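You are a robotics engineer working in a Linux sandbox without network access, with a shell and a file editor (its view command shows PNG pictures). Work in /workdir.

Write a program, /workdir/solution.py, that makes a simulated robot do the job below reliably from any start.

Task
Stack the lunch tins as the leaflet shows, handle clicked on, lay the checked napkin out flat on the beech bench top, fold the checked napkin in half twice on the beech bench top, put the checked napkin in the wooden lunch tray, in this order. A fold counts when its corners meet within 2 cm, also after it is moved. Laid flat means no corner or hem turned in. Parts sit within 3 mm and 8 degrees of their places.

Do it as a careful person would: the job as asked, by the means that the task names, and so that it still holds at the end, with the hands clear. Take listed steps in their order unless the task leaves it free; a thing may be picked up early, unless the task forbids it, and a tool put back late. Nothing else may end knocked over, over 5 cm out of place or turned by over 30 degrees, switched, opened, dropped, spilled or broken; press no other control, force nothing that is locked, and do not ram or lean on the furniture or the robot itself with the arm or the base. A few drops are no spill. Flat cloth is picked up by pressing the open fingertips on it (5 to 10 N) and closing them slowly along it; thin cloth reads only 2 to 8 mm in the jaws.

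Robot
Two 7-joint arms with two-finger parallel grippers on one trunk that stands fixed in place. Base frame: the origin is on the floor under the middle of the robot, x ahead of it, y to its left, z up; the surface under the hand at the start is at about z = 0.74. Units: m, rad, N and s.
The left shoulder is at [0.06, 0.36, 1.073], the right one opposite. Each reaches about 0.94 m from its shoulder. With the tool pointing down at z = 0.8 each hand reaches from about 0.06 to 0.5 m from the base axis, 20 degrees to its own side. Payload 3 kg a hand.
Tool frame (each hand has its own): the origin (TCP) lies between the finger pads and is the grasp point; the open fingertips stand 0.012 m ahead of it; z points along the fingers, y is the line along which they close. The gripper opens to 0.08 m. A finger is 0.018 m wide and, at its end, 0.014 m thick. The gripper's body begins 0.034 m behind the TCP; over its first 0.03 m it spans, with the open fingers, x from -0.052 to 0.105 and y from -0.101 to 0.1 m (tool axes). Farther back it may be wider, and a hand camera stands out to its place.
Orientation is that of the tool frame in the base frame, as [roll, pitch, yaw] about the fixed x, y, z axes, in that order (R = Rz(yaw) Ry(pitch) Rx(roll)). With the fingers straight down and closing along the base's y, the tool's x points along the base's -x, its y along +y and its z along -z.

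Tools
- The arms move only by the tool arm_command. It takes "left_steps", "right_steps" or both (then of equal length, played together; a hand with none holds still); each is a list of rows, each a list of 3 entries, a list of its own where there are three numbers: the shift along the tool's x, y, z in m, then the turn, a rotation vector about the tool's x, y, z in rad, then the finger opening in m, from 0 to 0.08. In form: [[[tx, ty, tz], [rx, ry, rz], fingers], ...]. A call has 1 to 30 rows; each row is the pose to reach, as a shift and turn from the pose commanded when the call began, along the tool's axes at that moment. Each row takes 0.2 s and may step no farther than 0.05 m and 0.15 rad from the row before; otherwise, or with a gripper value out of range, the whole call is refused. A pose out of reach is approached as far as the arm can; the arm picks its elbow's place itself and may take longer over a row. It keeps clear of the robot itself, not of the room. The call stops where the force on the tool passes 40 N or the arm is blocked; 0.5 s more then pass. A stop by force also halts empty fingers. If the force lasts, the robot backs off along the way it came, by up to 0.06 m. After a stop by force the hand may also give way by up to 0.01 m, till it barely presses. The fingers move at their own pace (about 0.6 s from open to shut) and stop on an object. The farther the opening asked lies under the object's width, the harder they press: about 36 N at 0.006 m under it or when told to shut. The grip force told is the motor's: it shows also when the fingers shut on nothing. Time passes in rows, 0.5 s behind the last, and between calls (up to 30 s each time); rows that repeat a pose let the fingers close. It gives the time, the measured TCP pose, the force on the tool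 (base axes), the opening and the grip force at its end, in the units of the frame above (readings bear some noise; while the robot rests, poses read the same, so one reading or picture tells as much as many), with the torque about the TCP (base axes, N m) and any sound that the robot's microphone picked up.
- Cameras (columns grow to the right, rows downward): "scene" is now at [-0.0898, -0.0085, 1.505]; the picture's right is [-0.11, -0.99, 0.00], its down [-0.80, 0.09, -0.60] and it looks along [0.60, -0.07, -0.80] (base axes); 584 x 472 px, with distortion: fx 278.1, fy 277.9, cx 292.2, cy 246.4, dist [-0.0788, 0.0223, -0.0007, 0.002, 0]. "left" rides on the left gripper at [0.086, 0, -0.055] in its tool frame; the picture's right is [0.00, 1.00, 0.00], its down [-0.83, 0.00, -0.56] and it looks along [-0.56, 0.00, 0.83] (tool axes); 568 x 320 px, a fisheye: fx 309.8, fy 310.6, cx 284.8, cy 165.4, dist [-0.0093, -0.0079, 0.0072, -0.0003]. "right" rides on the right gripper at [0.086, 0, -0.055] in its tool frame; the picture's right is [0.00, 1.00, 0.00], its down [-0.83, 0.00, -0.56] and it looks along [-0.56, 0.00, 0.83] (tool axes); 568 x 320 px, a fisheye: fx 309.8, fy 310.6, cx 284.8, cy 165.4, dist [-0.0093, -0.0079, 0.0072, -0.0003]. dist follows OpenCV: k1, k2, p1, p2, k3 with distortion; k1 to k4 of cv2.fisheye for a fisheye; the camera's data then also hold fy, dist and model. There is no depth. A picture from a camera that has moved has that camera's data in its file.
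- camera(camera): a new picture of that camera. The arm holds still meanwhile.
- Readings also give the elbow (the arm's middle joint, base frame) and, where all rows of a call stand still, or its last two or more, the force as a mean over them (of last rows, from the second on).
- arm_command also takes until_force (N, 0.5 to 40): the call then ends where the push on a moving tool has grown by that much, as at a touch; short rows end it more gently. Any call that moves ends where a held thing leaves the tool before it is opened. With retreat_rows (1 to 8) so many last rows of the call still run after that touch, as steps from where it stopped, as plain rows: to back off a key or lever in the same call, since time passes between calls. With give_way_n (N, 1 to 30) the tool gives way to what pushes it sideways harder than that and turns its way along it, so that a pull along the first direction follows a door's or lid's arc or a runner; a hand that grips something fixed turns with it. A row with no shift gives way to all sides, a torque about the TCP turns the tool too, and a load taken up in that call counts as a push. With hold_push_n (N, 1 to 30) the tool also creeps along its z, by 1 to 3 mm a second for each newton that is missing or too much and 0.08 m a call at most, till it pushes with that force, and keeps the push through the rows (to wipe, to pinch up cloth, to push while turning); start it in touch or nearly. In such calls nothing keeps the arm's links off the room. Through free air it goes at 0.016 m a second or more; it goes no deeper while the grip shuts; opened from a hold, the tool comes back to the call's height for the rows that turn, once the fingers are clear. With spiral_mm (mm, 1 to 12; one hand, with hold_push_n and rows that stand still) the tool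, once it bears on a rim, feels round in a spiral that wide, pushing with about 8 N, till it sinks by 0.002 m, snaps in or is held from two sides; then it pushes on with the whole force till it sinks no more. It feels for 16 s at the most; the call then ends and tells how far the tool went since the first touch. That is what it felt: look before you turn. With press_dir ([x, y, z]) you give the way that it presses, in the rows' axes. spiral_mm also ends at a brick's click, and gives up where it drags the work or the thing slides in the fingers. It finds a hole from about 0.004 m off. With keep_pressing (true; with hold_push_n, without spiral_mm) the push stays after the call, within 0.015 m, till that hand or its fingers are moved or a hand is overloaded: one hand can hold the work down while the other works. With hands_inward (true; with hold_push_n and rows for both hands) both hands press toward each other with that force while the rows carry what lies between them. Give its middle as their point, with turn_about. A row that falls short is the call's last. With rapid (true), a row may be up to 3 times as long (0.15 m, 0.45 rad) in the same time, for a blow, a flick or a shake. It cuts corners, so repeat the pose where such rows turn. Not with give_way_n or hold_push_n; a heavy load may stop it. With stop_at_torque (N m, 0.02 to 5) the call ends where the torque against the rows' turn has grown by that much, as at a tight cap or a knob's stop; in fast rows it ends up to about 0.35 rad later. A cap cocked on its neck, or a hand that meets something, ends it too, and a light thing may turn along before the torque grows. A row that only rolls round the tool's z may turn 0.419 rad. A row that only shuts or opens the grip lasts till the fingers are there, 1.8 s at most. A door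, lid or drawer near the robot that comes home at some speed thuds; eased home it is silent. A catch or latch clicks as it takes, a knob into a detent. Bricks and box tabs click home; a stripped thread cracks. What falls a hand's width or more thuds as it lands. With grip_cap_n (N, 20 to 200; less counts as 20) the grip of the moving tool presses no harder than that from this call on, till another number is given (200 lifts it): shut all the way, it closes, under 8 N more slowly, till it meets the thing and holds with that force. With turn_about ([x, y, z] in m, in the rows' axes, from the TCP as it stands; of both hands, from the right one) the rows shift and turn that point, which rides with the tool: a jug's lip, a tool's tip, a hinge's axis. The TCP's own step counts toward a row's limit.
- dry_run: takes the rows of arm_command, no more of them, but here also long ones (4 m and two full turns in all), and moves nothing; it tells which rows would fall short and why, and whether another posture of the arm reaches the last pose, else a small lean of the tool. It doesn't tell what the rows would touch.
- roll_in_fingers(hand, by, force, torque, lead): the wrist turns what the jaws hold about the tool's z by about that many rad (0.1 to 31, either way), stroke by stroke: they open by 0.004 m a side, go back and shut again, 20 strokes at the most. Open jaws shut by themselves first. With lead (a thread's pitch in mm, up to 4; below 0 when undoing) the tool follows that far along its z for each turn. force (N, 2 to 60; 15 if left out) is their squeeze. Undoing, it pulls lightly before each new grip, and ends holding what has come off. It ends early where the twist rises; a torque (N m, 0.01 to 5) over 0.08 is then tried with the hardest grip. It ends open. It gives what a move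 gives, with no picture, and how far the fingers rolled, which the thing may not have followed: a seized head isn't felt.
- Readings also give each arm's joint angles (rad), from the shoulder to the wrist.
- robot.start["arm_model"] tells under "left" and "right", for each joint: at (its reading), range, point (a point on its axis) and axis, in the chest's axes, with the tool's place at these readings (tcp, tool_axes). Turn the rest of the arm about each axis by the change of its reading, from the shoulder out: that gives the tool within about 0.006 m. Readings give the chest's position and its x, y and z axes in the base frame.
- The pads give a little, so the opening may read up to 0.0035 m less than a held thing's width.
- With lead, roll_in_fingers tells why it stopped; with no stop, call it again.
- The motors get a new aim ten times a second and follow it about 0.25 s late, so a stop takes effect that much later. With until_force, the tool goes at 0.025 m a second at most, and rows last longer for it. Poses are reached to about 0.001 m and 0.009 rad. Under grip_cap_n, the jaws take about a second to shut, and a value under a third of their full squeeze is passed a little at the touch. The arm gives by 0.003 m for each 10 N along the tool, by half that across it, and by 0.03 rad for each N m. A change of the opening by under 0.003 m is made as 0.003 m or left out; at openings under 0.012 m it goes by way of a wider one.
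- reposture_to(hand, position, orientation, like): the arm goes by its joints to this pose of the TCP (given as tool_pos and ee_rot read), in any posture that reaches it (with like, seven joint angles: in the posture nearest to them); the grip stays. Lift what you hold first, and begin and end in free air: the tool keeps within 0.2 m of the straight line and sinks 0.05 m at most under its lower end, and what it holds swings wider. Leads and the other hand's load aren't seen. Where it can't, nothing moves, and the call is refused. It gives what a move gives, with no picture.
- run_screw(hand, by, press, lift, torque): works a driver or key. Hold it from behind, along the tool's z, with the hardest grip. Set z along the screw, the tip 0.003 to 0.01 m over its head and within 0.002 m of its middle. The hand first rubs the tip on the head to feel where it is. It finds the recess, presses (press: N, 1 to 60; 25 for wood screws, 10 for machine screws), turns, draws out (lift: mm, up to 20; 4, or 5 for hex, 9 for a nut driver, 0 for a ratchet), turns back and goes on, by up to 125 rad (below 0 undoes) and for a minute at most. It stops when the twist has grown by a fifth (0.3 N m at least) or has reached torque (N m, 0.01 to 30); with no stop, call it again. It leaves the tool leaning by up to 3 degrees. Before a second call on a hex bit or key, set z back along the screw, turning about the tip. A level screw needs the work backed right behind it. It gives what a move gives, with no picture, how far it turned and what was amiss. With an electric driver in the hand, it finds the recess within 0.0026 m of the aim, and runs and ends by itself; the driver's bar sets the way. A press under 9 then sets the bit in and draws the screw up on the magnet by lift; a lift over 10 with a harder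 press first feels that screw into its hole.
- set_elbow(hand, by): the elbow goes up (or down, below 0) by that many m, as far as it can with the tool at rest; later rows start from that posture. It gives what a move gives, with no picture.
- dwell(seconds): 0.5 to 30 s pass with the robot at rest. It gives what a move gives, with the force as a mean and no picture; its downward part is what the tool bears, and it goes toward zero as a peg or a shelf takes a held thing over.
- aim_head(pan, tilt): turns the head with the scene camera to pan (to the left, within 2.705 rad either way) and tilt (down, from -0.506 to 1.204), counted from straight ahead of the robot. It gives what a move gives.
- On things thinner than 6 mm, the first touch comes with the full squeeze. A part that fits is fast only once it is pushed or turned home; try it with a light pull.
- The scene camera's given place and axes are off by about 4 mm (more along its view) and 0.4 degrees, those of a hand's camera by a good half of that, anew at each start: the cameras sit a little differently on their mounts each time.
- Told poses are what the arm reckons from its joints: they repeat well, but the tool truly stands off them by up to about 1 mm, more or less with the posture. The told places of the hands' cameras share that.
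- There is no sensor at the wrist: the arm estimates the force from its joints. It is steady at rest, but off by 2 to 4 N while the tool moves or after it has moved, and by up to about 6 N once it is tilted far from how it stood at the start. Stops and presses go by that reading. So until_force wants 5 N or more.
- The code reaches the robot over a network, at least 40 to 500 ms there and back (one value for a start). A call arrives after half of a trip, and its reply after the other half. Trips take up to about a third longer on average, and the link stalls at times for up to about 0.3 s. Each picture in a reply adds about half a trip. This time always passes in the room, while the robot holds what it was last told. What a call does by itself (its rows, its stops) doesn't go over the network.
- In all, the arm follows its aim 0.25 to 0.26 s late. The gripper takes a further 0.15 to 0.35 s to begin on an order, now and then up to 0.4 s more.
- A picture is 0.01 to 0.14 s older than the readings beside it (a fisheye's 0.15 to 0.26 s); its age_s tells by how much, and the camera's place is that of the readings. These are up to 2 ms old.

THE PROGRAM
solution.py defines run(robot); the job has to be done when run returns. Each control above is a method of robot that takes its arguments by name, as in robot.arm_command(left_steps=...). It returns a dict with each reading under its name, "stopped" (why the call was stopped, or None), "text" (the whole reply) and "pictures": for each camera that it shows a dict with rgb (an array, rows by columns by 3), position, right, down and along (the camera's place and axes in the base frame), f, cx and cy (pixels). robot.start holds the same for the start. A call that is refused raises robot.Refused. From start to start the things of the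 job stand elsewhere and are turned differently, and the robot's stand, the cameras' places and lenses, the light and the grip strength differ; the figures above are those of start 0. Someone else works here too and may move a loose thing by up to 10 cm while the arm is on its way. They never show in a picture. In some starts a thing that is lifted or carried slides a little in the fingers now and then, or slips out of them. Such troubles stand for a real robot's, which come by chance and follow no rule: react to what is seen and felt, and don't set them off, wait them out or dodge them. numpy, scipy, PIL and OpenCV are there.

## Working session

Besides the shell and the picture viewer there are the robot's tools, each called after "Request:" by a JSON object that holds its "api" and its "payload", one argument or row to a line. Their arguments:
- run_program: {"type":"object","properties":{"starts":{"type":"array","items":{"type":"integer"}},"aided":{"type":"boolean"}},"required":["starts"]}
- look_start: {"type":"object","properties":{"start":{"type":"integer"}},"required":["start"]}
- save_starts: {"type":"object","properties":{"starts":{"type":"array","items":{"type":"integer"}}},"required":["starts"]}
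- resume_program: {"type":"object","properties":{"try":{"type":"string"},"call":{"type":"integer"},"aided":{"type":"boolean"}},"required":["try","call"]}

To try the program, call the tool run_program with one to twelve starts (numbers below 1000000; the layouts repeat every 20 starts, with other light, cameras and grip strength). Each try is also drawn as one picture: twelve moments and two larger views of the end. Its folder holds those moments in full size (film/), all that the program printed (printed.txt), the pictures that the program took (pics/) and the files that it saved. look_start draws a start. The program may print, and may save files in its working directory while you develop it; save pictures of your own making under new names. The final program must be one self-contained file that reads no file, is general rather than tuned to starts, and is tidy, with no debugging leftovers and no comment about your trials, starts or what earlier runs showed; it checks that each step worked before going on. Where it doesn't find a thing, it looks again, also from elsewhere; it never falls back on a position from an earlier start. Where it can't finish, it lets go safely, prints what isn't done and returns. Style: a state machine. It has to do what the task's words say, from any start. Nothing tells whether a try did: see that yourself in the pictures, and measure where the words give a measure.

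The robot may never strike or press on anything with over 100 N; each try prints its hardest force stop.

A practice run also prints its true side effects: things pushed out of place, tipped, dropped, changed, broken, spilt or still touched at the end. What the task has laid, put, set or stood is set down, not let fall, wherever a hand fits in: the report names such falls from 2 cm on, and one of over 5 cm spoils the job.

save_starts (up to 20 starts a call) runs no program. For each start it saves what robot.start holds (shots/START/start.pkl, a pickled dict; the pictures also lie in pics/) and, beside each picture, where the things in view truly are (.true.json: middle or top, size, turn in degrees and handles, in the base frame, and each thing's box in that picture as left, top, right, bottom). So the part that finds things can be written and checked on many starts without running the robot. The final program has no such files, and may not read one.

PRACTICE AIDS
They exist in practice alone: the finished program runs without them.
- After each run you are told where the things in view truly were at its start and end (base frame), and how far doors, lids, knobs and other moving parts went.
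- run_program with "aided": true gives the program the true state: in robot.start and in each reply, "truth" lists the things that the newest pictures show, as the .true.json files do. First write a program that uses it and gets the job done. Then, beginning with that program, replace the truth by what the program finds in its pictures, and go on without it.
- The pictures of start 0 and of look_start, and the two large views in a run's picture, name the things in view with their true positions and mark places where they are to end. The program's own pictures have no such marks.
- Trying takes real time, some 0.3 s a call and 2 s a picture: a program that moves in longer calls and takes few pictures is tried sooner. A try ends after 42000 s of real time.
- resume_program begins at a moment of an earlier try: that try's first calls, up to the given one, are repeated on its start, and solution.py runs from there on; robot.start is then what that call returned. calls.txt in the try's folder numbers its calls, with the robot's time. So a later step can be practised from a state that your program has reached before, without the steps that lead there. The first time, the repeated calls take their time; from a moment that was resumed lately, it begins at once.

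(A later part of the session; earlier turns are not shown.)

```bash
cd /workdir; cat dev/p3_room.py dev/p6_clothsee.py dev/p8_tray.py dev/p9_job.py; cat dev/dbg.py dev/x_34.py dev/x_room.py dev/lg.sh
```

```text
# ---------------------------------------------------------------- the room

TRAY_HALF = 0.125
TRAY_FLOOR = 0.745
TRAY_TOP = 0.77
BOARD_HALF = 0.16
BOARD_Z = 0.752
HAND_BALLS = np.array([[0, y, -0.069, 0.035] for y in (-0.07, -0.035, 0, 0.035, 0.07)] + [
    [0, 0, -0.005, 0.02], [0, 0.03, -0.02, 0.015], [0, -0.03, -0.02, 0.015], [-0.033, 0, -0.056, 0.022],
    [0.05, 0, -0.065, 0.025], [0.086, 0, -0.06, 0.026], [0, 0, -0.16, 0.06]])


@dataclass(frozen=True)
class Square:
    centre: np.ndarray
    yaw: float
    half: float

    def gap(self, points):
        """Distances of points from the square, below 0 inside it."""
        way = heading(self.yaw)
        beyond = np.abs((points - self.centre) @ np.array([way, across(way)]).T) - self.half
        return np.linalg.norm(np.maximum(beyond, 0), axis=-1) + np.minimum(beyond.max(-1), 0)

    def rim(self):
        return rectangle(self.centre, self.yaw, 2 * self.half, 2 * self.half)


def rectangle(centre, angle, length, width):
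    """Points along the sides of a rectangle whose length lies at an angle."""
    a, b = heading(angle) * length / 2, across(heading(angle)) * width / 2
    corners = centre + np.array([a + b, a - b, -a - b, b - a, a + b])
    return np.vstack([np.linspace(p, q, 6, endpoint=False) for p, q in zip(corners, corners[1:])])


@dataclass
class Room:
    """The bench's near and right edges and what stands on it; posts are rows of x, y, radius and top."""
    near: float
    right: float
    board: Square
    tray: Square
    posts: np.ndarray

    def floor_gap(self, points, tray=True):
        """The least distance of points on the bench from its edges and from the things on it."""
        gaps = [points[:, 0] - self.near, points[:, 1] - self.right, self.board.gap(points),
                np.linalg.norm(points[:, None] - self.posts[:, :2], axis=-1) - self.posts[:, 2]]
        return min(gap.min() for gap in gaps + [self.tray.gap(points)] * tray)

    def level(self, xy):
        """The height of the surface at a place."""
        return BOARD_Z if self.board.gap(xy) < 0.03 else TRAY_FLOOR if self.tray.gap(xy) < 0 else BENCH_Z

    def clearance(self, pose):
        """How far a hand stays from the things that stand up from the bench."""
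        balls = pose.point + HAND_BALLS[:, :3] @ pose.axes.T
        beside = np.linalg.norm(balls[:, None, :2] - self.posts[:, :2], axis=-1) - self.posts[:, 2]
        posts = np.maximum(beside, balls[:, 2:] - self.posts[:, 3]).min(1, initial=1)
        walls = np.maximum(abs(self.tray.gap(balls[:, :2])), balls[:, 2] - TRAY_TOP + 0.008)
        return (np.minimum(posts, walls) - HAND_BALLS[:, 3]).min()

    def ease(self, poses):
        """The least margin that hands have to the limits of their arms and wrists, to things and to each other."""
        margins = [arm_gap(poses)] if len(poses) == 2 else []
        for hand, pose in poses.items():
            twist = SIDE[hand] * (pose.yaw - bearing(pose.point - SHOULDER[hand]))
            margins += [pose.reach(hand), 0.1 * min(1.9 - twist, twist + 3.45), self.clearance(pose)]
        return min(margins)


def find_square(plan, redness, half):
    """The square of that size which is redder along the inside of its sides than outside them, or None."""
    steps = np.arange(-round(1.5 * half / plan.cell), round(1.5 * half / plan.cell) + 1) * plan.cell
    grid = np.stack(np.meshgrid(steps, steps, indexing="ij"), -1)
    found = []
    for yaw in np.radians(np.arange(-45, 45, 2.5)):
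        score = 0
        for way in (heading(yaw + k * np.pi / 2) for k in range(4)):
            inside = (half - grid @ way) / 0.01
            kernel = inside * np.exp(-inside ** 2) * (abs(grid @ across(way)) < half - 0.01)
            score += np.clip(cv2.filter2D(np.float32(redness), -1, 2 * kernel / abs(kernel).sum()), -0.15, 0.15) / 4
        found.append((score.max(), Square(plan.xy.reshape(-1, 2)[score.argmax()], yaw, half)))
    score, square = max(found, key=lambda entry: entry[0])
    return square if score > 0.045 else None


def find_room(view):
    """The room as the head's camera shows it, or None."""
    plan = Plan(view, (0.62, -0.08), 0.78, BENCH_Z + 0.008, 0.004)
    x, y = np.moveaxis(plan.xy, -1, 0)
    redness, yellowness = chroma(cv2.GaussianBlur(plan.rgb, (0, 0), 0.8))
    middle = plan.seen & (np.hypot(x - 0.7, y + 0.15) < 0.25)
    red, yellow = np.median(redness[middle]), np.median(yellowness[middle])
    wood = plan.seen & (yellowness > 0.62 * yellow) & (redness > 0.4 * red)
    patch = largest_patch(plan.opened(wood, 0.012), middle)
    near = np.median(np.where(patch, x, np.inf).min(0)[patch.any(0)]) + 0.016
    right = np.median(np.where(patch, y, np.inf).min(1)[patch.any(1)][:150])
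    shade = np.where(wood | (redness > red), np.clip(redness - red, -0.1, 0.25), 0)
    tray = find_square(plan, shade, TRAY_HALF)
    board = tray and find_square(plan, shade * (tray.gap(plan.xy) > 0.04), BOARD_HALF)
    if not board:
        return None
    others = plan.seen & ~wood & (x > near + 0.02) & (x < near + 0.7) & (y > right + 0.02) & (y < right + 1.19)
    others = plan.opened(others & (board.gap(plan.xy) > 0.03) & (tray.gap(plan.xy) > 0.02), 0.008)
    labels, count = ndimage.label(plan.closed(others, 0.02))
    posts = [np.zeros((0, 4))]
    for thing in (labels == k + 1 for k in range(count)):
        napkin_or_arm = redness[thing].mean() > red or x[thing].min() < near + 0.04
        if not napkin_or_arm:
            depth = np.cumsum(thing, 0) * plan.cell
            height = np.minimum(0.02 + 1.4 * depth, 0.27 if thing.sum() * plan.cell ** 2 > 0.03 else 0.035)
            cells = np.dstack([x, y, np.full(x.shape, 0.018), BENCH_Z + height])
            posts.append(cells[::6, ::6][(thing & (depth < 0.2))[::6, ::6]])
    return Room(near, right, board, tray, np.vstack(posts))


# ---------------------------------------------------------------- seeing the napkin

NAPKIN = 0.352
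CHECKS = 24
CHECK = NAPKIN / CHECKS


@dataclass
class Corner:
    """A point of the napkin's outline; match tells how much the checks there look like one of its own corners."""
    tip: np.ndarray
    inward: np.ndarray
    angle: float
    flaw: float
    match: float = 0.0

    @property
    def grade(self):
        """About 1 for a corner of the napkin that lies flat, below 0.5 for other points."""
        return self.match - 0.8 * abs(self.angle - np.pi / 2) - 40 * max(self.flaw - 0.002, 0)

    def hem(self, side):
        """The direction of the hem that leaves the corner to the left (1) or right (-1) of its middle line."""
        return heading(bearing(self.inward) + side * self.angle / 2)


class Cloth:
    """The napkin as it shows in a plan."""

    def __init__(self, plan):
        self.plan = plan
        redness, yellowness = chroma(cv2.GaussianBlur(plan.rgb, (0, 0), 0.7))
        self.redness = redness
        self.mask = self._segment(redness, yellowness)
        self.area = self.mask.sum() * plan.cell ** 2
        self.middle = plan.xy[self.mask].mean(0) if self.area else None
        contours, _ = cv2.findContours(self.mask.astype(np.uint8), cv2.RETR_EXTERNAL, cv2.CHAIN_APPROX_NONE)
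        self.outline = self._evened(plan.place(contours[0][:, 0, ::-1])) if self.area > 4e-4 else np.zeros((0, 2))
        self.cut = plan.at(plan.grown(~np.pad(plan.seen[1:-1, 1:-1], 1), 0.004), self.outline) > 0
        self.corners = self._corners()

    def _segment(self, redness, yellowness):
        plan = self.plan
        tint = redness - 1.2 * yellowness
        wood = np.percentile(tint[plan.seen], 35) if plan.seen.any() else 0
        red = plan.opened(plan.seen & (tint > wood + 0.55) & (redness > 0.4), 0.0018)
        labels, count = ndimage.label(red)
        sizes = np.bincount(labels.ravel()) * plan.cell ** 2
        squares = red & (sizes < 4 * CHECK ** 2)[labels]
        core = largest_patch(plan.closed(squares, 0.016), squares / sizes[labels])
        if len(np.unique(labels[core & squares])) < 6:
            return np.zeros_like(core)
        core = largest_patch(plan.closed(red & plan.grown(core, 0.03), 0.014), core)
        near = plan.grown(core, 1.7 * CHECK)
        around = plan.seen & plan.grown(near, 0.03) & ~near
        on_red_wood = around.any() and np.median(redness[around]) > np.percentile(redness[core], 10) + 0.2
        paleness = np.minimum(redness, 0.3) * (0.4 if on_red_wood else 1) - 1.2 * yellowness
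        white = np.percentile(paleness[core], 25)
        floor = np.percentile(paleness[around], 50) if around.any() else wood
        glare = (plan.rgb[..., 1] > 243) & (redness < 0.06) & ~plan.grown(core, 1.1 * CHECK)
        cloth = plan.seen & near & ~glare & (paleness > white - np.clip(0.42 * (white - floor), 0.06, 0.16))
        cloth = plan.opened(ndimage.binary_fill_holes(cloth | core), 0.003)
        return ndimage.binary_fill_holes(largest_patch(plan.closed(cloth, 0.008), core))

    @staticmethod
    def _evened(outline):
        """The outline with a point every 2 mm."""
        ring = np.vstack([outline, outline[:1]])
        run = np.r_[0, np.cumsum(np.linalg.norm(np.diff(ring, axis=0), axis=1))]
        return np.stack([np.interp(np.arange(0, run[-1], 0.002), run, ring[:, k]) for k in (0, 1)], -1)

    def _corners(self, arm=20):
        """Places where two fairly straight stretches of the outline meet in a point."""
        ring = self.outline
        if len(ring) < 4 * arm:
            return []
        chord = (np.roll(ring, arm, 0) + np.roll(ring, -arm, 0)) / 2
        sharpness = np.linalg.norm(chord - ring, axis=1) * (self.plan.at(self.mask, (chord + ring) / 2) > 0.5)
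        peaks = (sharpness == ndimage.maximum_filter1d(sharpness, arm + 1, mode="wrap")) & (sharpness > 0.014)
        found = []
        for i in np.flatnonzero(peaks):
            if self.cut[(i + np.arange(-arm // 2, arm // 2 + 1)) % len(ring)].any():
                continue
            sides = [ring[(i + way * np.arange(5, arm + 5)) % len(ring)] for way in (-1, 1)]
            lines = [fit_line(side) for side in sides]
            ways = [way * np.sign(way @ (middle - ring[i])) for middle, way in lines]
            tip = crossing(*lines)
            flaw = max(np.abs((side - tip) @ across(way)).max() for side, way in zip(sides, ways))
            if dist(tip, ring[i]) > 0.018:
                tip, flaw = ring[i], flaw + 0.01
            inward = unit(ways[0] + ways[1])
            found.append(Corner(tip, inward, np.arccos(np.clip(ways[0] @ ways[1], -1, 1)), flaw,
                                self._corner_match(tip, inward)))
        return found

    def _likeness(self, points, u, v):
        """Best correlation, over small shifts, of the picture with the checks at check coordinates u and v."""
        shifts = np.array([[x, y] for x in (-1, 0, 1) for y in (-1, 0, 1)]) * 0.003
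        seen = np.minimum(self.plan.at(self.redness, points + shifts[:, None]), 0.8)
        stripes = np.array([((u + i) % 2 < 1) * 1.0 + ((v + j) % 2 < 1) for i in (0, 1) for j in (0, 1)])
        seen, checks = [(m - m.mean(1)[:, None]) / (m.std(1)[:, None] + 1e-6) for m in (seen, stripes ** 2)]
        return (checks @ seen.T / len(u)).max(1)

    def _corner_match(self, tip, inward):
        u, v = np.mgrid[0.25:3:0.5, 0.25:3:0.5].reshape(2, -1)
        ways = [heading(bearing(inward) - np.pi / 4 + twist) for twist in (-0.1, 0, 0.1)]
        return max(self._likeness(tip + CHECK * (np.outer(u, w) + np.outer(v, across(w))), u, v).max() for w in ways)

    def sides(self, corner):
        """A corner's hems, first the one across which the cloth lies flatter."""
        u, v = np.mgrid[0.25:3.5:0.5, 0.25:2:0.5].reshape(2, -1)
        strips = {side: np.outer(u, corner.hem(-side)) + side * np.outer(v, across(corner.hem(-side))) for side in (-1, 1)}
        return sorted(strips, key=lambda side: -self._likeness(corner.tip + CHECK * strips[side], u, v).max())

    def edge_at(self, spot, inward, leeway=0.025):
        """The spot moved along a line onto the outline, or None where the outline does not show there."""
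        depth, aside = (self.outline - spot) @ inward, (self.outline - spot) @ across(inward)
        here = (abs(depth) < leeway) & (abs(aside) < 0.012) & ~self.cut
        return spot + inward * np.percentile(depth[here], 20) if here.sum() > 5 else None

    def phase(self, spot, way, breadth=1.75):
        """How far, as an angle, a spot lies along a way behind the beginning of a red stripe; breadth is in checks."""
        t, s = np.mgrid[-1.875:2:0.25, -breadth:breadth:8j].reshape(2, -1)
        seen = self.plan.at(self.redness, spot + CHECK * (np.outer(t, way) + np.outer(s, across(way))))
        return np.angle(1j * seen @ np.exp(-1j * np.pi * t))

    def halfway(self, a, b):
        """The point between two points of the outline that has as many checks before it as behind it."""
        points = np.linspace(a + unit(b - a) * 2 * CHECK, b - unit(b - a) * 2 * CHECK, 81)
        count = np.unwrap([self.phase(point, unit(b - a)) for point in points])
        if abs((count[-1] - count[0]) / np.pi + 4 - CHECKS) > 1.6:
            return (a + b) / 2
        return points[np.argmin(abs(count - (count[0] + count[-1]) / 2))]

    def bend(self, a, b):
        """How far the outline strays from the straight line between two of its points."""
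        i, j = sorted(int(np.argmin(np.linalg.norm(self.outline - p, axis=1))) for p in (a, b))
        stretches = self.outline[i:j + 1], np.vstack([self.outline[j:], self.outline[:i + 1]])
        return np.abs((min(stretches, key=len) - a) @ across(unit(b - a))).max()

    def hems(self):
        """Pairs of the napkin's own corners that have one hem between them, the neatest first."""
        found = []
        for a, b in combinations([k for k in self.corners if k.grade > 0.35], 2):
            way = unit(b.tip - a.tip)
            same_side = (a.inward @ across(way)) * (b.inward @ across(way)) > 0.2
            if same_side and min(a.inward @ way, -b.inward @ way) > 0.35 and 0.3 < dist(a.tip, b.tip) < 0.37:
                fault = abs(dist(a.tip, b.tip) - NAPKIN) + 0.5 * self.bend(a.tip, b.tip)
                found.append((fault - 0.03 * min(a.grade, b.grade), a, b))
        return [(a, b) for _, a, b in sorted(found, key=lambda entry: entry[0])]

    def quad(self):
        """The corners of the four-sided figure that fits the outline, in order round it, or None."""
        if len(self.outline) < 80 or self.cut.mean() > 0.1:
            return None
        box = cv2.boxPoints(cv2.minAreaRect(self.outline.astype(np.float32))).astype(float)
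        lines = []
        for a, b in zip(box, np.roll(box, -1, 0)):
            along = (self.outline - a) @ unit(b - a) / dist(a, b)
            side = self.outline[(abs(along - 0.5) < 0.4) & (abs((self.outline - a) @ across(unit(b - a))) < 0.035)]
            if len(side) < 15:
                return None
            lines.append(fit_line(side))
        return np.array([crossing(lines[k - 1], lines[k]) for k in range(4)])

    def flatness(self):
        """How well the worst part shows the checks of the open napkin, and how much its worst corner or hem lacks."""
        quad = self.quad()
        if quad is None or self.area < 0.9 * NAPKIN ** 2:
            return 0.0, NAPKIN
        blocks = []
        for i, j in np.mgrid[:CHECKS:4, :CHECKS:4].reshape(2, -1).T:
            u, v = np.mgrid[i + 0.25:i + 4:0.5, j + 0.25:j + 4:0.5].reshape(2, -1)
            s, t = u / CHECKS, v / CHECKS
            blocks.append(self._likeness(np.stack([(1 - s) * (1 - t), s * (1 - t), s * t, (1 - s) * t], -1) @ quad, u, v))
        rim = np.vstack([np.linspace(a, b, 24) for a, b in zip(quad, np.roll(quad, -1, 0))])
        gaps = np.linalg.norm(rim[:, None] - self.outline, axis=-1).min(1)
        return np.min(blocks, 0).max(), gaps.max()


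# ---------------------------------------------------------------- moving the tray

ASIDE = {hand: Pose(vec(0.45, 0.5 * SIDE[hand], 1.15), -0.5 * SIDE[hand]) for hand in HANDS}


def step_aside(arms):
    """Both hands up and out of the head's view."""
    arms.follow({hand: [arms.pose[hand].at_height(max(arms.pose[hand].point[2], 1.0)), ASIDE[hand]] for hand in HANDS}, leeway=1)


class Tray:
    """Slides the tray over the bench with the right hand on its far wall."""

    def __init__(self, arms, room):
        self.arms, self.room = arms, room
        self.home = None
        self.parking = Square(vec(room.near + 0.185, room.right + 0.14), 0.0, TRAY_HALF)

    def locate(self):
        room = self.room
        for distance in (0.4, 0.48, 0.4):
            view = viewpoint(vec(room.tray.centre + (0.015, 0), BENCH_Z), distance, 0.0, 0.13).within_reach("right")
            self.arms.travel({"right": view}, room, leeway=0.2)
            tray = find_tray(self.arms.look("right"), room.tray.centre, 0.13)
            if tray:
                room.tray = tray
                return
            step_aside(self.arms)
            room.tray = (find_room(self.arms.look("scene")) or room).tray
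        raise Trouble("the tray is not to be seen")

    @staticmethod
    def grip(tray, opening, up=0.0):
        return Pose(vec(tray.centre + heading(tray.yaw) * 0.1225, TRAY_TOP + 0.002 + up), tray.yaw + np.pi / 2, opening)

    def take(self):
        arms = self.arms
        for _ in range(3):
            self.locate()
            tray = self.room.tray
            arms.travel({"right": self.grip(tray, 0.03, 0.08)}, self.room)
            arms.go("right", self.grip(tray, 0.03, 0.018))
            if not arms.play(arms.rows({"right": [self.grip(tray, 0.03)]}, 0.05), until_force=9):
                arms.play({"right": [self.grip(tray, 0.0)]}, grip_cap_n=40)
                if 0.0025 < arms.width("right") < 0.012:
                    self.home = self.home or tray
                    return
            self.let_go()
        raise Trouble("the tray was not caught")

    def let_go(self):
        pose = self.arms.measured("right").but(opening=0.02)
        self.arms.go("right", pose, pose, pose, pose.shifted(z=0.08), leeway=1)

    def slide(self, goal):
        """Along the bench's near side, round the things farther back."""
        self.take()
        start = self.room.tray
        nearer, farther = sorted((start, goal), key=lambda tray: tray.centre[0])
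        corner = replace(farther, centre=vec(nearer.centre[0], farther.centre[1]))
        try:
            self.arms.go("right", self.grip(corner, 0.0), self.grip(goal, 0.0), speed=0.15)
            if self.arms.width("right") < 0.0025:
                raise Trouble("the tray slipped")
            self.room.tray = goal
        finally:
            self.let_go()

    def stands_at(self, place):
        tray = self.room.tray
        return dist(tray.centre, place.centre) < 0.025 and abs(nearest_angle(tray.yaw - place.yaw, 0, np.pi / 2)) < 0.15


# ---------------------------------------------------------------- the job

class Job:
    """The state machine: each state is a method that does one step, checks it, and names the next state."""

    TRIES = {"look_round": 4, "stack_tins": 24, "flatten": 12}
    CLOTH_STEPS = "flatten", "fold_once", "fold_twice", "fill_tray", "check"
    TASKS = ("the tins are not stacked with the handle clicked on", "the napkin is not laid out flat",
             "the napkin is not folded twice", "the napkin is not in the tray", "the tray is not back in its place")

    def __init__(self, robot):
        self.robot, self.arms = robot, Arms(robot)
        self.room = self.tins = self.tray = self.napkin = self.cloth = None
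        self.visits = {}
        self.done = 0

    def look_round(self):
        self.robot.aim_head(pan=(0.0, -0.15, 0.15, 0.0)[self.visits["look_round"] - 1], tilt=0.9)
        step_aside(self.arms)
        self.room = find_room(self.arms.look("scene"))
        if not self.room:
            return "look_round"
        self.tins, self.tray = Tins(self.arms, self.room), Tray(self.arms, self.room)
        return "stack_tins"

    def stack_tins(self):
        self.tins.survey()
        if PARTS[self.tins.top] is not GRIP:
            self.tins.add()
            return "stack_tins"
        self.done = 1
        self.napkin = Napkin(self.arms, self.room)
        return "park_tray"

    def park_tray(self):
        self.arms.travel({"left": self.napkin.rest}, self.room, leeway=0.2)
        self.tray.locate()
        if self.tray.home is None or not self.tray.stands_at(self.tray.parking):
            self.tray.slide(self.tray.parking)
        return "flatten"

    def flatten(self):
        self.done = 1
        self.cloth = self.napkin.flatten()
        self.done = 2
        return "fold_once"

    def fold_once(self):
        self.cloth = self.napkin.fold_once(self.cloth)
        return "fold_twice"

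    def fold_twice(self):
        self.napkin.fold_twice(self.cloth)
        self.done = 3
        return "fetch_tray"

    def fetch_tray(self):
        self.tray.slide(self.napkin.berth)
        return "fill_tray"

    def fill_tray(self):
        self.napkin.put_in_tray(1)
        self.done = 4
        return "return_tray"

    def return_tray(self):
        self.tray.slide(self.tray.home)
        self.tray.locate()
        return "check" if self.tray.stands_at(self.tray.home) else "return_tray"

    def check(self):
        self.napkin.check_in_tray()
        self.done = 5
        return "finish"

    def recover(self, state):
        """Free the hands after a step that did not work."""
        if state == "stack_tins" and self.tins.carrying:
            self.tins.set_down()
        if state in self.CLOTH_STEPS:
            self.napkin.let_go()

    def finish(self):
        if self.tray and self.tray.home and not self.tray.stands_at(self.tray.home):
            step_aside(self.arms)
            self.tray.slide(self.tray.home)
        step_aside(self.arms)

    def attempt(self, action, *arguments):
        """Do something again till nothing stops it, three times at the most."""
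        for _ in range(3):
            with suppress(Trouble, self.robot.Refused):
                return action(*arguments)

    def run(self):
        state = "look_round"
        while state != "finish":
            self.visits[state] = self.visits.get(state, 0) + 1
            if self.visits[state] > self.TRIES.get(state, 14):
                break
            try:
                log('##', state, self.arms.reading["t"])
                state = getattr(self, state)()
            except (Trouble, self.robot.Refused) as trouble:
                print(f"{state}: {str(trouble)[:70]}")
                log('TROUBLE', str(trouble)[:100], [l[:150] for l in self.arms.reading['text'].split('\n') if 'reach' in l])
                self.attempt(self.recover, state)
                if state in self.CLOTH_STEPS:
                    state = "park_tray"
        self.attempt(self.finish)
        print("done" if self.done == len(self.TASKS) else "not done: " + "; ".join(self.TASKS[self.done:]))


def run(robot):
    Job(robot).run()


# ---- development only
import os, pickle
START=int(os.getcwd().split('start')[-1].split('_')[0]) if 'start' in os.getcwd().split('/')[-1] else 0
def log(*a):
    with open('log.txt','a') as f: print(*[np.round(x,4).tolist() if isinstance(x,(np.ndarray,float)) else x for x in a],file=f)
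LIMIT=[1e9]
class Quit(Exception): pass
class Spy:
    def __init__(s,robot):
        s.r=robot; s.start=robot.start; s.Refused=robot.Refused; s.last=robot.start; s.n=0; s.truth={t['name']:t for t in robot.start.get('truth',[])}; s.calls=0; s.cloth=0
    def __getattr__(s,name):
        def call(**k):
            if s.last.get('t',0)>LIMIT[0]: print('time limit'); raise Quit()
            r=getattr(s.r,name)(**k); s.calls+=1
            if 'hold_push_n' in k and s.cloth: log('   [%d t=%.0f] press'%(s.calls,r['t']),[(h[0],round(r[h+'_gripper_width']*1000,1),round(r[h+'_tool_pos'][2]*1000-740,1),round(r[h+'_wrist_force'][2])) for h in HANDS if h+'_steps' in k])
            if 't' in r: s.last=r
            if r.get('stopped'): log('   [%d t=%.1f] %s'%(s.calls,s.last['t'],r['stopped'][:90]))
            if name=='camera':
                import inspect
                fn=[f.function for f in inspect.stack()[1:6] if not f.function.startswith(('look','<','view','glance'))][0]
                for t in r.get('truth',[]): s.truth[t['name']]=t
                d=dict(r); d['readings']={a:b for a,b in s.last.items() if a not in('pictures','truth')}
                pickle.dump(d,open('%03d_%s.pkl'%(s.calls,fn),'wb'))
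                t=next((t for t in r.get('truth',[]) if 'napkin' in t['name']),None)
                if t and s.cloth:
                    c=np.array(t['own_corners']); 
                    line='%s open %.2f top %.3f'%(fn,t['lies_open'],t['top_z'])+' '+str(np.int32(c*1000-[0,0,741]).tolist()).replace(' ','')
                    d=sorted(dist(a,b) for a,b in combinations(c,2))
                    if t['lies_open']<0.56: line+=' S%d'%(d[-1]*1000) if d[-1]<0.12 else ' P%d,%d'%(d[0]*1000,d[1]*1000)
                    if line!=getattr(s,'line',0): log('   [%d t=%.1f] '%(s.calls,s.last['t'])+line)
                    s.line=line
            return r
        return call
class TNapkin(Napkin):
    def hoist(s,lay):
        super().hoist(lay)
        if lay.length<0.2: s.hung()
    def hung(s): s.arms.look('scene')
Napkin0=Napkin; Napkin=TNapkin
class TJob(Job):
    def park_tray(s):
        s.robot.cloth=1; return super().park_tray()
def run(robot):
    LIMIT[0]=600
    try: TJob(Spy(robot)).run()
    except Quit: pass
ROOM=Room(0.2080,-0.6400,Square(vec(0.4080,0.3640),0.044,0.160),Square(vec(0.3760,-0.3560),-0.087,0.125),np.array([[0.584, -0.5, 0.018, 0.771], [0.584, -0.428, 0.018, 0.771], [0.608, -0.476, 0.018, 0.775], [0.632, -0.524, 0.018, 0.775], [0.632, -0.452, 0.018, 0.775], [0.656, -0.5, 0.018, 0.775], [0.656, -0.428, 0.018, 0.775], [0.68, -0.452, 0.018, 0.775], [0.704, -0.452, 0.018, 0.775], [0.728, -0.452, 0.018, 0.775], [0.656, 0.508, 0.018, 0.771], [0.68, 0.388, 0.018, 0.782], [0.68, 0.46, 0.018, 0.799], [0.704, 0.22, 0.018, 0.766], [0.704, 0.292, 0.018, 0.782], [0.704, 0.364, 0.018, 0.805], [0.704, 0.436, 0.018, 0.827], [0.704, 0.508, 0.018, 0.838], [0.728, 0.148, 0.018, 0.777], [0.728, 0.22, 0.018, 0.799], [0.728, 0.292, 0.018, 0.816], [0.728, 0.364, 0.018, 0.838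], [0.728, 0.436, 0.018, 0.861], [0.728, 0.508, 0.018, 0.872], [0.752, 0.124, 0.018, 0.805], [0.752, 0.196, 0.018, 0.827], [0.752, 0.268, 0.018, 0.844], [0.752, 0.388, 0.018, 0.883], [0.752, 0.46, 0.018, 0.9], [0.752, 0.532, 0.018, 0.855], [0.776, 0.148, 0.018, 0.844], [0.776, 0.22, 0.018, 0.866], [0.776, 0.292, 0.018, 0.883], [0.776, 0.412, 0.018, 0.922], [0.776, 0.484, 0.018, 0.939], [0.8, 0.1, 0.018, 0.861], [0.8, 0.172, 0.018, 0.889], [0.8, 0.244, 0.018, 0.906], [0.8, 0.316, 0.018, 0.928], [0.8, 0.388, 0.018, 0.95], [0.8, 0.46, 0.018, 0.967], [0.8, 0.532, 0.018, 0.922], [0.824, 0.172, 0.018, 0.922], [0.824, 0.244, 0.018, 0.939], [0.824, 0.316, 0.018, 0.962], [0.824, 0.388, 0.018, 0.984], [0.824, 0.46, 0.018, 1.001], [0.824, 0.532, 0.018, 0.956], [0.848, 0.172, 0.018, 0.956], [0.848, 0.244, 0.018, 0.973], [0.848, 0.316, 0.018, 0.995], [0.848, 0.388, 0.018, 1.01], [0.848, 0.46, 0.018, 1.01], [0.872, 0.148, 0.018, 0.978], [0.872, 0.22, 0.018, 1.001], [0.872, 0.292, 0.018, 1.01], [0.872, 0.364, 0.018, 0.978], [0.896, 0.148, 0.018, 1.01], [0.896, 0.22, 0.018, 1.01], [0.336, 0.334, 0.008, 0.914], [0.342, 0.222, 0.008, 0.914], [0.339, 0.278, 0.048, 0.917]]))
#!/bin/bash
r=$1; shift
for s in "$@"; do echo "== $s"; cat /workdir/runs/${r}_start$s/log.txt | grep -v -E "${SKIP:-refine|strips|apex ease}" | sed -e 's/^ *//' -e 's/ t=\([0-9]*\)\.[0-9]\]/ \1]/' -e "s/[()']//g" -e 's/, /,/g' -e 's/ top 0\./ ^/' | cut -c1-${W:-150}; done
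```

```bash
cd /workdir; cat dev/t_raw.py dev/x_30.py; W=170 dev/lg.sh 034 0 14 | sed -n '/fold_once/,/return_tray/p' | grep -v border; ls runs/034_start0/*.pkl | tail -22; ls runs/034_start14/*.pkl | tail -22
```

```text
from tl import *
# usage: t_raw.py cols scale files(pkl)
ims=[]
for f in sys.argv[3:]:
    v,r=load(f); im=v.rgb[::-1,::-1,::-1] if v.fisheye else v.rgb[...,::-1]
    im=cv2.resize(im,None,fx=float(sys.argv[2]),fy=float(sys.argv[2]),interpolation=cv2.INTER_CUBIC); cv2.putText(im,f.split('start')[-1][:-4],(3,14),0,.5,(0,255,0)); ims.append(im)
sheet(ims,int(sys.argv[1]))
class TNapkin(Napkin):
    def hoist(s,lay):
        super().hoist(lay); s.arms.look('scene')
def run(robot):
    r=Spy(robot); r.cloth=1; arms=Arms(r); room=ROOM
    k=TNapkin(arms,room); tray=Tray(arms,room); tray.home=room.tray; room.tray=tray.parking
    k.folds=[across(heading(np.radians(150)))]; k.last_seen=vec(.565,-.12)
    try:
        cloth=k.folded(NAPKIN,HALF); k.fold_twice(cloth)
    except Trouble as e: log('TROUBLE',e)
## fold_once 221.7
plan [0.565,-0.148] 150.0 1 0.0224
[125 227] take_ridge open 0.98 ^754 [[788,-234,0],[465,-370,0],[330,-60,10],[640,86,3]]
[130 t=235] press [l,1.9,14.0,10,r,2.2,13.1,11]
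[133 239] hung open 0.10 ^935 [[803,-90,16],[795,-88,21],[491,74,18],[502,96,18]] P9,24
[138 251] folded open 0.51 ^753 [[766,-150,2],[762,-159,3],[457,21,0],[457,24,5]] P5,9
folded [-6,0,5,4] 1.0189
## fold_twice 251.4
[140 255] take_ridge open 0.51 ^753 [[766,-150,2],[762,-159,3],[457,21,0],[457,24,5]] P5,9
[145 t=264] press [l,2.2,14.7,9,r,3.2,15.2,6]
plan [0.545,-0.068] 125.7028 -1 0.0209
[148 269] hung open 0.09 ^936 [[351,-99,20],[422,-135,0],[367,-140,0],[340,-120,20]] S85
[154 280] folded open 0.28 ^773 [[431,-21,0],[470,-113,0],[415,-105,1],[420,-57,0]] S99
folded [9,12,17,9] 1.1569
## fetch_tray 280.9
[156 284] locate open 0.28 ^773 [[431,-21,0],[470,-113,0],[415,-105,1],[420,-57,0]] S99
tray [0.4269,-0.5265,0.7631] 0.227 0.4999
## fill_tray 296.4
[164 300] folded open 0.28 ^773 [[431,-21,0],[470,-113,0],[415,-105,1],[420,-57,0]] S99
folded [11,12,17,8] 1.1574
[166 306] close_look open 0.28 ^773 [[431,-21,0],[470,-113,0],[415,-105,1],[420,-57,0]] S99
[171 t=314] press [r,3.2,15.1,8]
[174 t=321] press [l,2.2,16.4,8]
[177 326] hung open 0.14 ^931 [[277,-325,37],[374,-428,16],[346,-363,30],[278,-356,24]] P33,68
[183 340] folded open 0.28 ^787 [[386,-295,9],[382,-422,5],[351,-371,5],[365,-344,13]] P31,53
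folded [36,10,16,9] 1.1625
## return_tray 340.5
## fold_once 310.9
plan [0.565,-0.12] 150.0 1 0.0206
[132 316] take_ridge open 0.99 ^752 [[720,-291,5],[382,-314,0],[350,33,0],[702,51,6]]
[137 t=327] press [l,2.0,13.8,11,r,2.0,13.5,8]
[140 331] hung open 0.09 ^935 [[799,-63,19],[790,-64,23],[494,113,18],[502,116,19]] P8,9
[145 345] folded open 0.51 ^751 [[762,-122,10],[759,-127,9],[457,53,0],[461,52,8]] P5,9
folded [-5,0,-3,-2] 0.9883
## fold_twice 345.0
[147 350] take_ridge open 0.51 ^751 [[762,-122,10],[759,-127,9],[457,53,0],[461,52,8]] P5,9
[152 t=361] press [l,2.2,14.4,10,r,2.5,15.7,10]
plan [0.545,-0.04] 130.0 -1 0.0368
[155 367] hung open 0.10 ^935 [[364,-81,20],[459,-125,10],[391,-128,3],[332,-117,24]] P48,56
[161 383] folded open 0.29 ^766 [[436,3,0],[510,-71,-1],[429,-102,0],[428,-36,2]] S105
folded [19,9,10,15] 1.1409
## fetch_tray 383.9
[163 388] locate open 0.29 ^766 [[436,3,0],[510,-71,-1],[429,-102,0],[428,-36,2]] S105
tray [0.4703,-0.4996,0.7585] -0.2755 0.6106
## fill_tray 402.6
[171 407] folded open 0.29 ^766 [[436,3,0],[510,-71,-1],[429,-102,0],[428,-36,2]] S105
folded [19,8,14,17] 1.1464
[173 413] close_look open 0.29 ^766 [[436,3,0],[510,-71,-1],[429,-102,0],[428,-36,2]] S105
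[178 t=424] press [r,3.1,15.7,9]
[181 t=431] press [l,3.9,15.9,8]
[184 438] hung open 0.13 ^934 [[310,-302,48],[374,-381,14],[336,-376,19],[269,-345,15]] S111
[190 453] folded open 0.28 ^779 [[385,-292,5],[380,-369,4],[351,-385,25],[359,-347,5]] S101
folded [39,-4,3,-4] 1.101
## return_tray 453.9
runs/034_start0/090_flatten.pkl
runs/034_start0/092_close_look.pkl
runs/034_start0/101_take_far_end.pkl
runs/034_start0/112_take_apex.pkl
runs/034_start0/123_flatten.pkl
runs/034_start0/125_take_ridge.pkl
runs/034_start0/126_take_ridge.pkl
runs/034_start0/133_hung.pkl
runs/034_start0/138_folded.pkl
runs/034_start0/140_take_ridge.pkl
runs/034_start0/141_take_ridge.pkl
runs/034_start0/148_hung.pkl
runs/034_start0/154_folded.pkl
runs/034_start0/156_locate.pkl
runs/034_start0/164_folded.pkl
runs/034_start0/166_close_look.pkl
runs/034_start0/167_close_look.pkl
runs/034_start0/177_hung.pkl
runs/034_start0/183_folded.pkl
runs/034_start0/185_locate.pkl
runs/034_start0/193_locate.pkl
runs/034_start0/195_folded.pkl
runs/034_start14/102_take_apex.pkl
runs/034_start14/113_flatten.pkl
runs/034_start14/115_close_look.pkl
runs/034_start14/116_close_look.pkl
runs/034_start14/130_flatten.pkl
runs/034_start14/132_take_ridge.pkl
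runs/034_start14/133_take_ridge.pkl
runs/034_start14/140_hung.pkl
runs/034_start14/145_folded.pkl
runs/034_start14/147_take_ridge.pkl
runs/034_start14/148_take_ridge.pkl
runs/034_start14/155_hung.pkl
runs/034_start14/161_folded.pkl
runs/034_start14/163_locate.pkl
runs/034_start14/171_folded.pkl
runs/034_start14/173_close_look.pkl
runs/034_start14/174_close_look.pkl
runs/034_start14/184_hung.pkl
runs/034_start14/190_folded.pkl
runs/034_start14/192_locate.pkl
runs/034_start14/200_locate.pkl
runs/034_start14/202_folded.pkl
```

```bash
cd /workdir/dev; python3 t_raw.py 2 1.5 ../runs/034_start0/{141_take_ridge,140_take_ridge,154_folded,166_close_look}.pkl ../runs/034_start14/{161_folded,173_close_look}.pkl
```

```text
(no output)
```

View /workdir/dev/a.png

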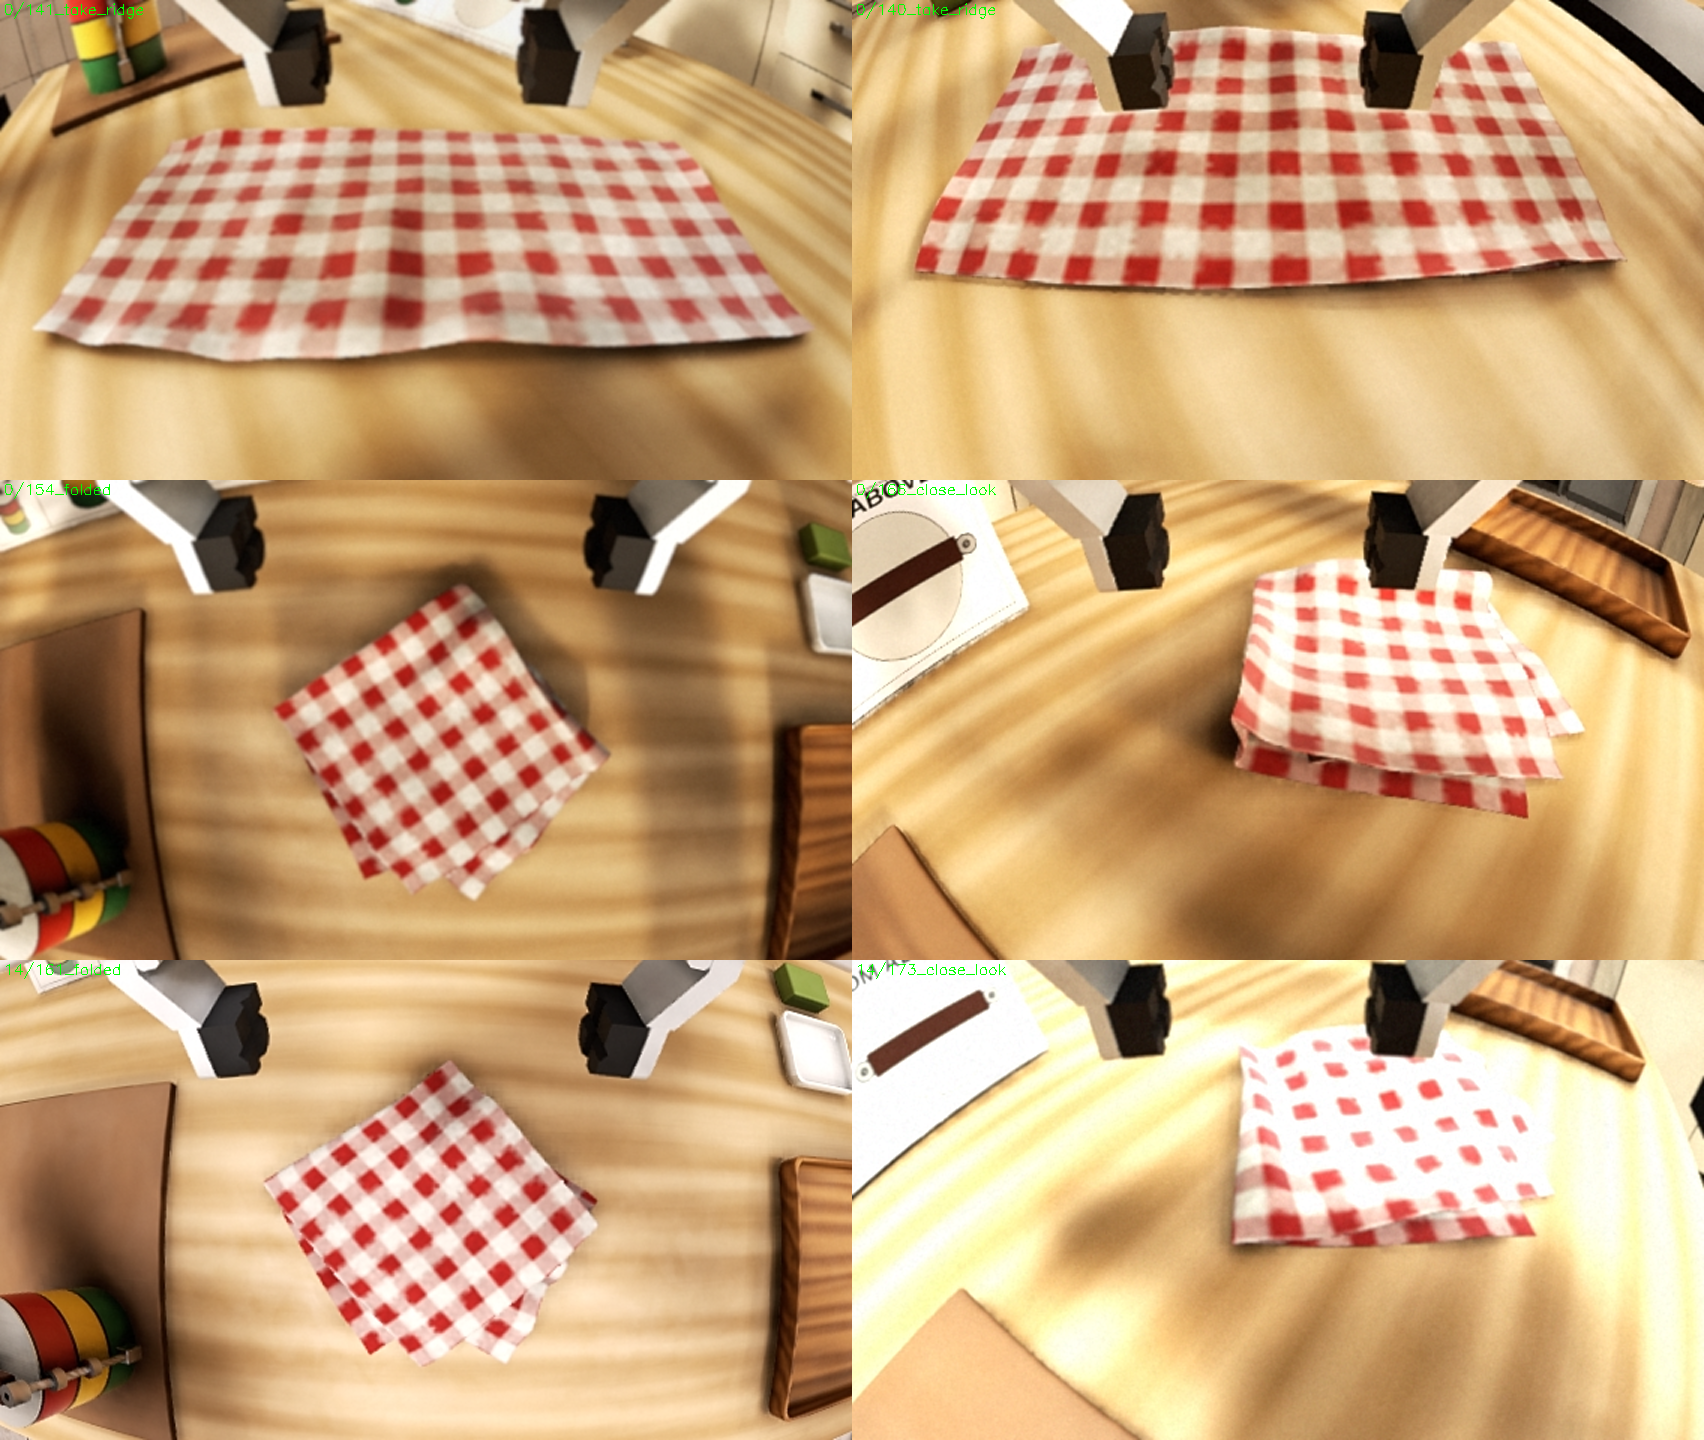

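```bash
cd /workdir; cat dev/x_33.py; cat runs/033*/log.txt | cut -c1-200; for s in 5 9 10 12 13 15 16 19; do W=150 dev/lg.sh 034 $s | sed -n -e '/==/p' -e '/fold_twice/,/park_tray/p' | grep -v -E 'border|plan|##' | head -7; done
```

```text
def run(robot):
    r=Spy(robot); arms=Arms(r); room=ROOM
    k=Napkin(arms,room); tray=Tray(arms,room); room.tray=tray.parking
    k.folds=[across(heading(np.radians(150)))]; k.last_seen=vec(.565,-.12)
    cloth=k.folded(NAPKIN,HALF)
    spine, hem = sorted((k.quad + np.roll(k.quad, -1, 0))[::2] / 2, key=lambda middle: -middle @ k.folds[0])
    n=unit(spine-hem); al=across(n); grips,S,H=k.crosswise(hem,n)
    arms.go(S,ASIDE[S],leeway=1)
    C=lambda:np.array(r.truth['checked napkin']['own_corners'])[:,:2]
    for at,lap,force,slow in [(0,8,10,0),(5,25,10,0),(-5,25,22,0),(0,4,10,0),(5,8,22,0),(-5,25,10,1),(0,8,5,0),(5,13,10,0),(-5,8,10,0)]:
        g=grips[H].shifted(*al*at*CHECK)
        arms.travel({H:g.shifted(z=0.07)},room)
        close=k.glance(H,g.point[:2],0.07,0.0006); c0=C()
        e=[close.edge_at(g.point[:2]+al*by,n) for by in (-.03,.03)]
        if any(x is None for x in e): log('no edge'); continue
        g=g.but(point=vec(np.mean(e,0)+n*(lap/1000-0.009),0))
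        k.touch_down(H,g)
        arms.play({H:[arms.pose[H]]*5},hold_push_n=force,keep_pressing=True); z0=arms.pose[H].point[2]; f0=arms.force(H)[2]
        arms.look(H); p=arms.pose[H]
        shut=[p.but(opening=o) for o in np.repeat(np.arange(0.042,0.011,-0.003),2)] if slow else []
        arms.play({H:[p]*2+shut+[p.but(opening=0.0)]},hold_push_n=force,grip_cap_n=25)
        arms.look(H); c1=C()
        log('at',at,'lap',lap,'F',force,'slow',slow,'z %.1f %.1f f %.0f w %.1f'%(z0*1000-752.5,arms.pose[H].point[2]*1000-752.5,f0,arms.width(H)*1000),np.int32((c1-c0)@al*1000).tolist(),'edge',np.int32([(x-hem)@n*1000 for x in e]).tolist())
        p=arms.pose[H]
        arms.play({H:[p]*2+[p.but(opening=0.045)]},hold_push_n=force)
        arms.look(H); log('     back',np.int32((C()-c1)@al*1000).tolist())
  berth [0.53, -0.325] 0.2 0.0102
folded [-1, 1, 3, -8] 0.9877
at 0 lap 8 F 10 slow 0 z 1.1 1.3 f 10 w 2.9 [-17, -17, 20, 25] edge [-3, -1]
     back [17, 16, -16, -17]
at 5 lap 25 F 10 slow 0 z 1.7 1.8 f 9 w 2.5 [-25, -23, 17, 18] edge [-3, -1]
     back [21, 20, 0, 0]
at -5 lap 25 F 22 slow 0 z 1.4 1.4 f 19 w 2.9 [0, 0, 23, 17] edge [-11, -10]
     back [0, 0, -21, -19]
at 0 lap 4 F 10 slow 0 z 1.1 1.3 f 12 w 1.8 [-19, -11, 20, 54] edge [-13, -9]
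     back [0, 0, -22, -24]
at 5 lap 8 F 22 slow 0 z 1.2 1.2 f 23 w 2.2 [-16, -4, 0, -1] edge [-11, -22]
     back [22, 0, 0, 0]
no edge
at 0 lap 8 F 5 slow 0 z 1.4 1.3 f 4 w 4.3 [-15, -15, 15, 20] edge [-13, -19]
     back [17, 17, -19, -23]
no edge
no edge
== 5
[142 290] take_ridge open 0.51 ^759 [[758,-187,18],[744,-198,12],[472,15,0],[475,16,3]] P4,18
[147 t=300] press [l,2.1,14.0,12,r,1.9,15.9,9]
[150 304] hung open 0.11 ^935 [[352,-112,18],[511,-281,12],[366,-172,0],[361,-122,18]] P13,53
[151 307] stopped in row 9 left hand: the arm was blocked forearm on something outside; the comm
TROUBLE stopped in row 9 left hand: the arm was blocked forearm on something outside; the commanded pose []
[243 517] take_ridge open 0.51 ^754 [[764,-198,5],[489,15,4],[483,20,4],[742,-188,13]] P7,25
== 9
== 10
[193 374] take_ridge open 0.52 ^753 [[764,-128,8],[462,55,0],[453,54,0],[757,-132,6]] P8,9
[198 t=382] press [l,2.2,13.9,11,r,2.9,15.7,10]
[201 389] hung open 0.11 ^936 [[298,-7,17],[275,-26,23],[347,-67,0],[420,-57,8]] P30,74
[202 392] stopped in row 8 left hand: the arm was blocked forearm on something outside; the comm
TROUBLE stopped in row 8 left hand: the arm was blocked forearm on something outside; the commanded pose []
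== 12
[205 415] take_ridge open 0.51 ^754 [[459,27,4],[456,25,0],[768,-151,0],[758,-150,1]] P5,10
[210 t=424] press [l,2.1,13.7,11,r,2.7,15.9,12]
[213 429] hung open 0.11 ^935 [[364,-112,18],[426,-151,0],[484,-109,0],[393,-100,29]] P33,67
[214 432] stopped in row 9 left hand: the arm was blocked hand on something outside; the command
TROUBLE stopped in row 9 left hand: the arm was blocked hand on something outside; the commanded pose is []
== 13
== 15
[145 257] take_ridge open 0.51 ^754 [[663,-217,0],[662,-218,0],[362,-42,1],[361,-36,2]] P1,6
[150 t=264] press [l,2.0,15.5,10,r,2.0,14.1,10]
[153 268] hung open 0.13 ^935 [[445,1,3],[432,-142,23],[424,-160,19],[365,-77,5]] P20,95
[159 280] folded open 0.33 ^778 [[459,-2,0],[511,-82,7],[514,-84,7],[376,-12,2]] P3,83
folded [33,36,73,22] 1.3205
TROUBLE the fold is not neat []
== 16
[232 453] take_ridge open 0.51 ^751 [[502,-17,0],[762,-252,6],[764,-250,7],[502,-20,1]] P3,3
TROUBLE the left hand fell short [left hand out of reach,approached as far as the arm can: row 1 row 1: the arm would meet the other arm; short by 0.0
== 19
[166 334] take_ridge open 0.51 ^753 [[763,-108,12],[763,-111,12],[463,64,0],[461,69,11]] P3,12
[171 t=344] press [l,2.2,14.1,10,r,2.9,15.7,9]
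[174 348] hung open 0.11 ^937 [[358,-74,21],[469,-120,12],[397,-124,0],[346,-98,19]] P26,60
[175 351] stopped in row 9 left hand: the arm was blocked hand on something outside; the command
TROUBLE stopped in row 9 left hand: the arm was blocked hand on something outside; the commanded pose is []
```

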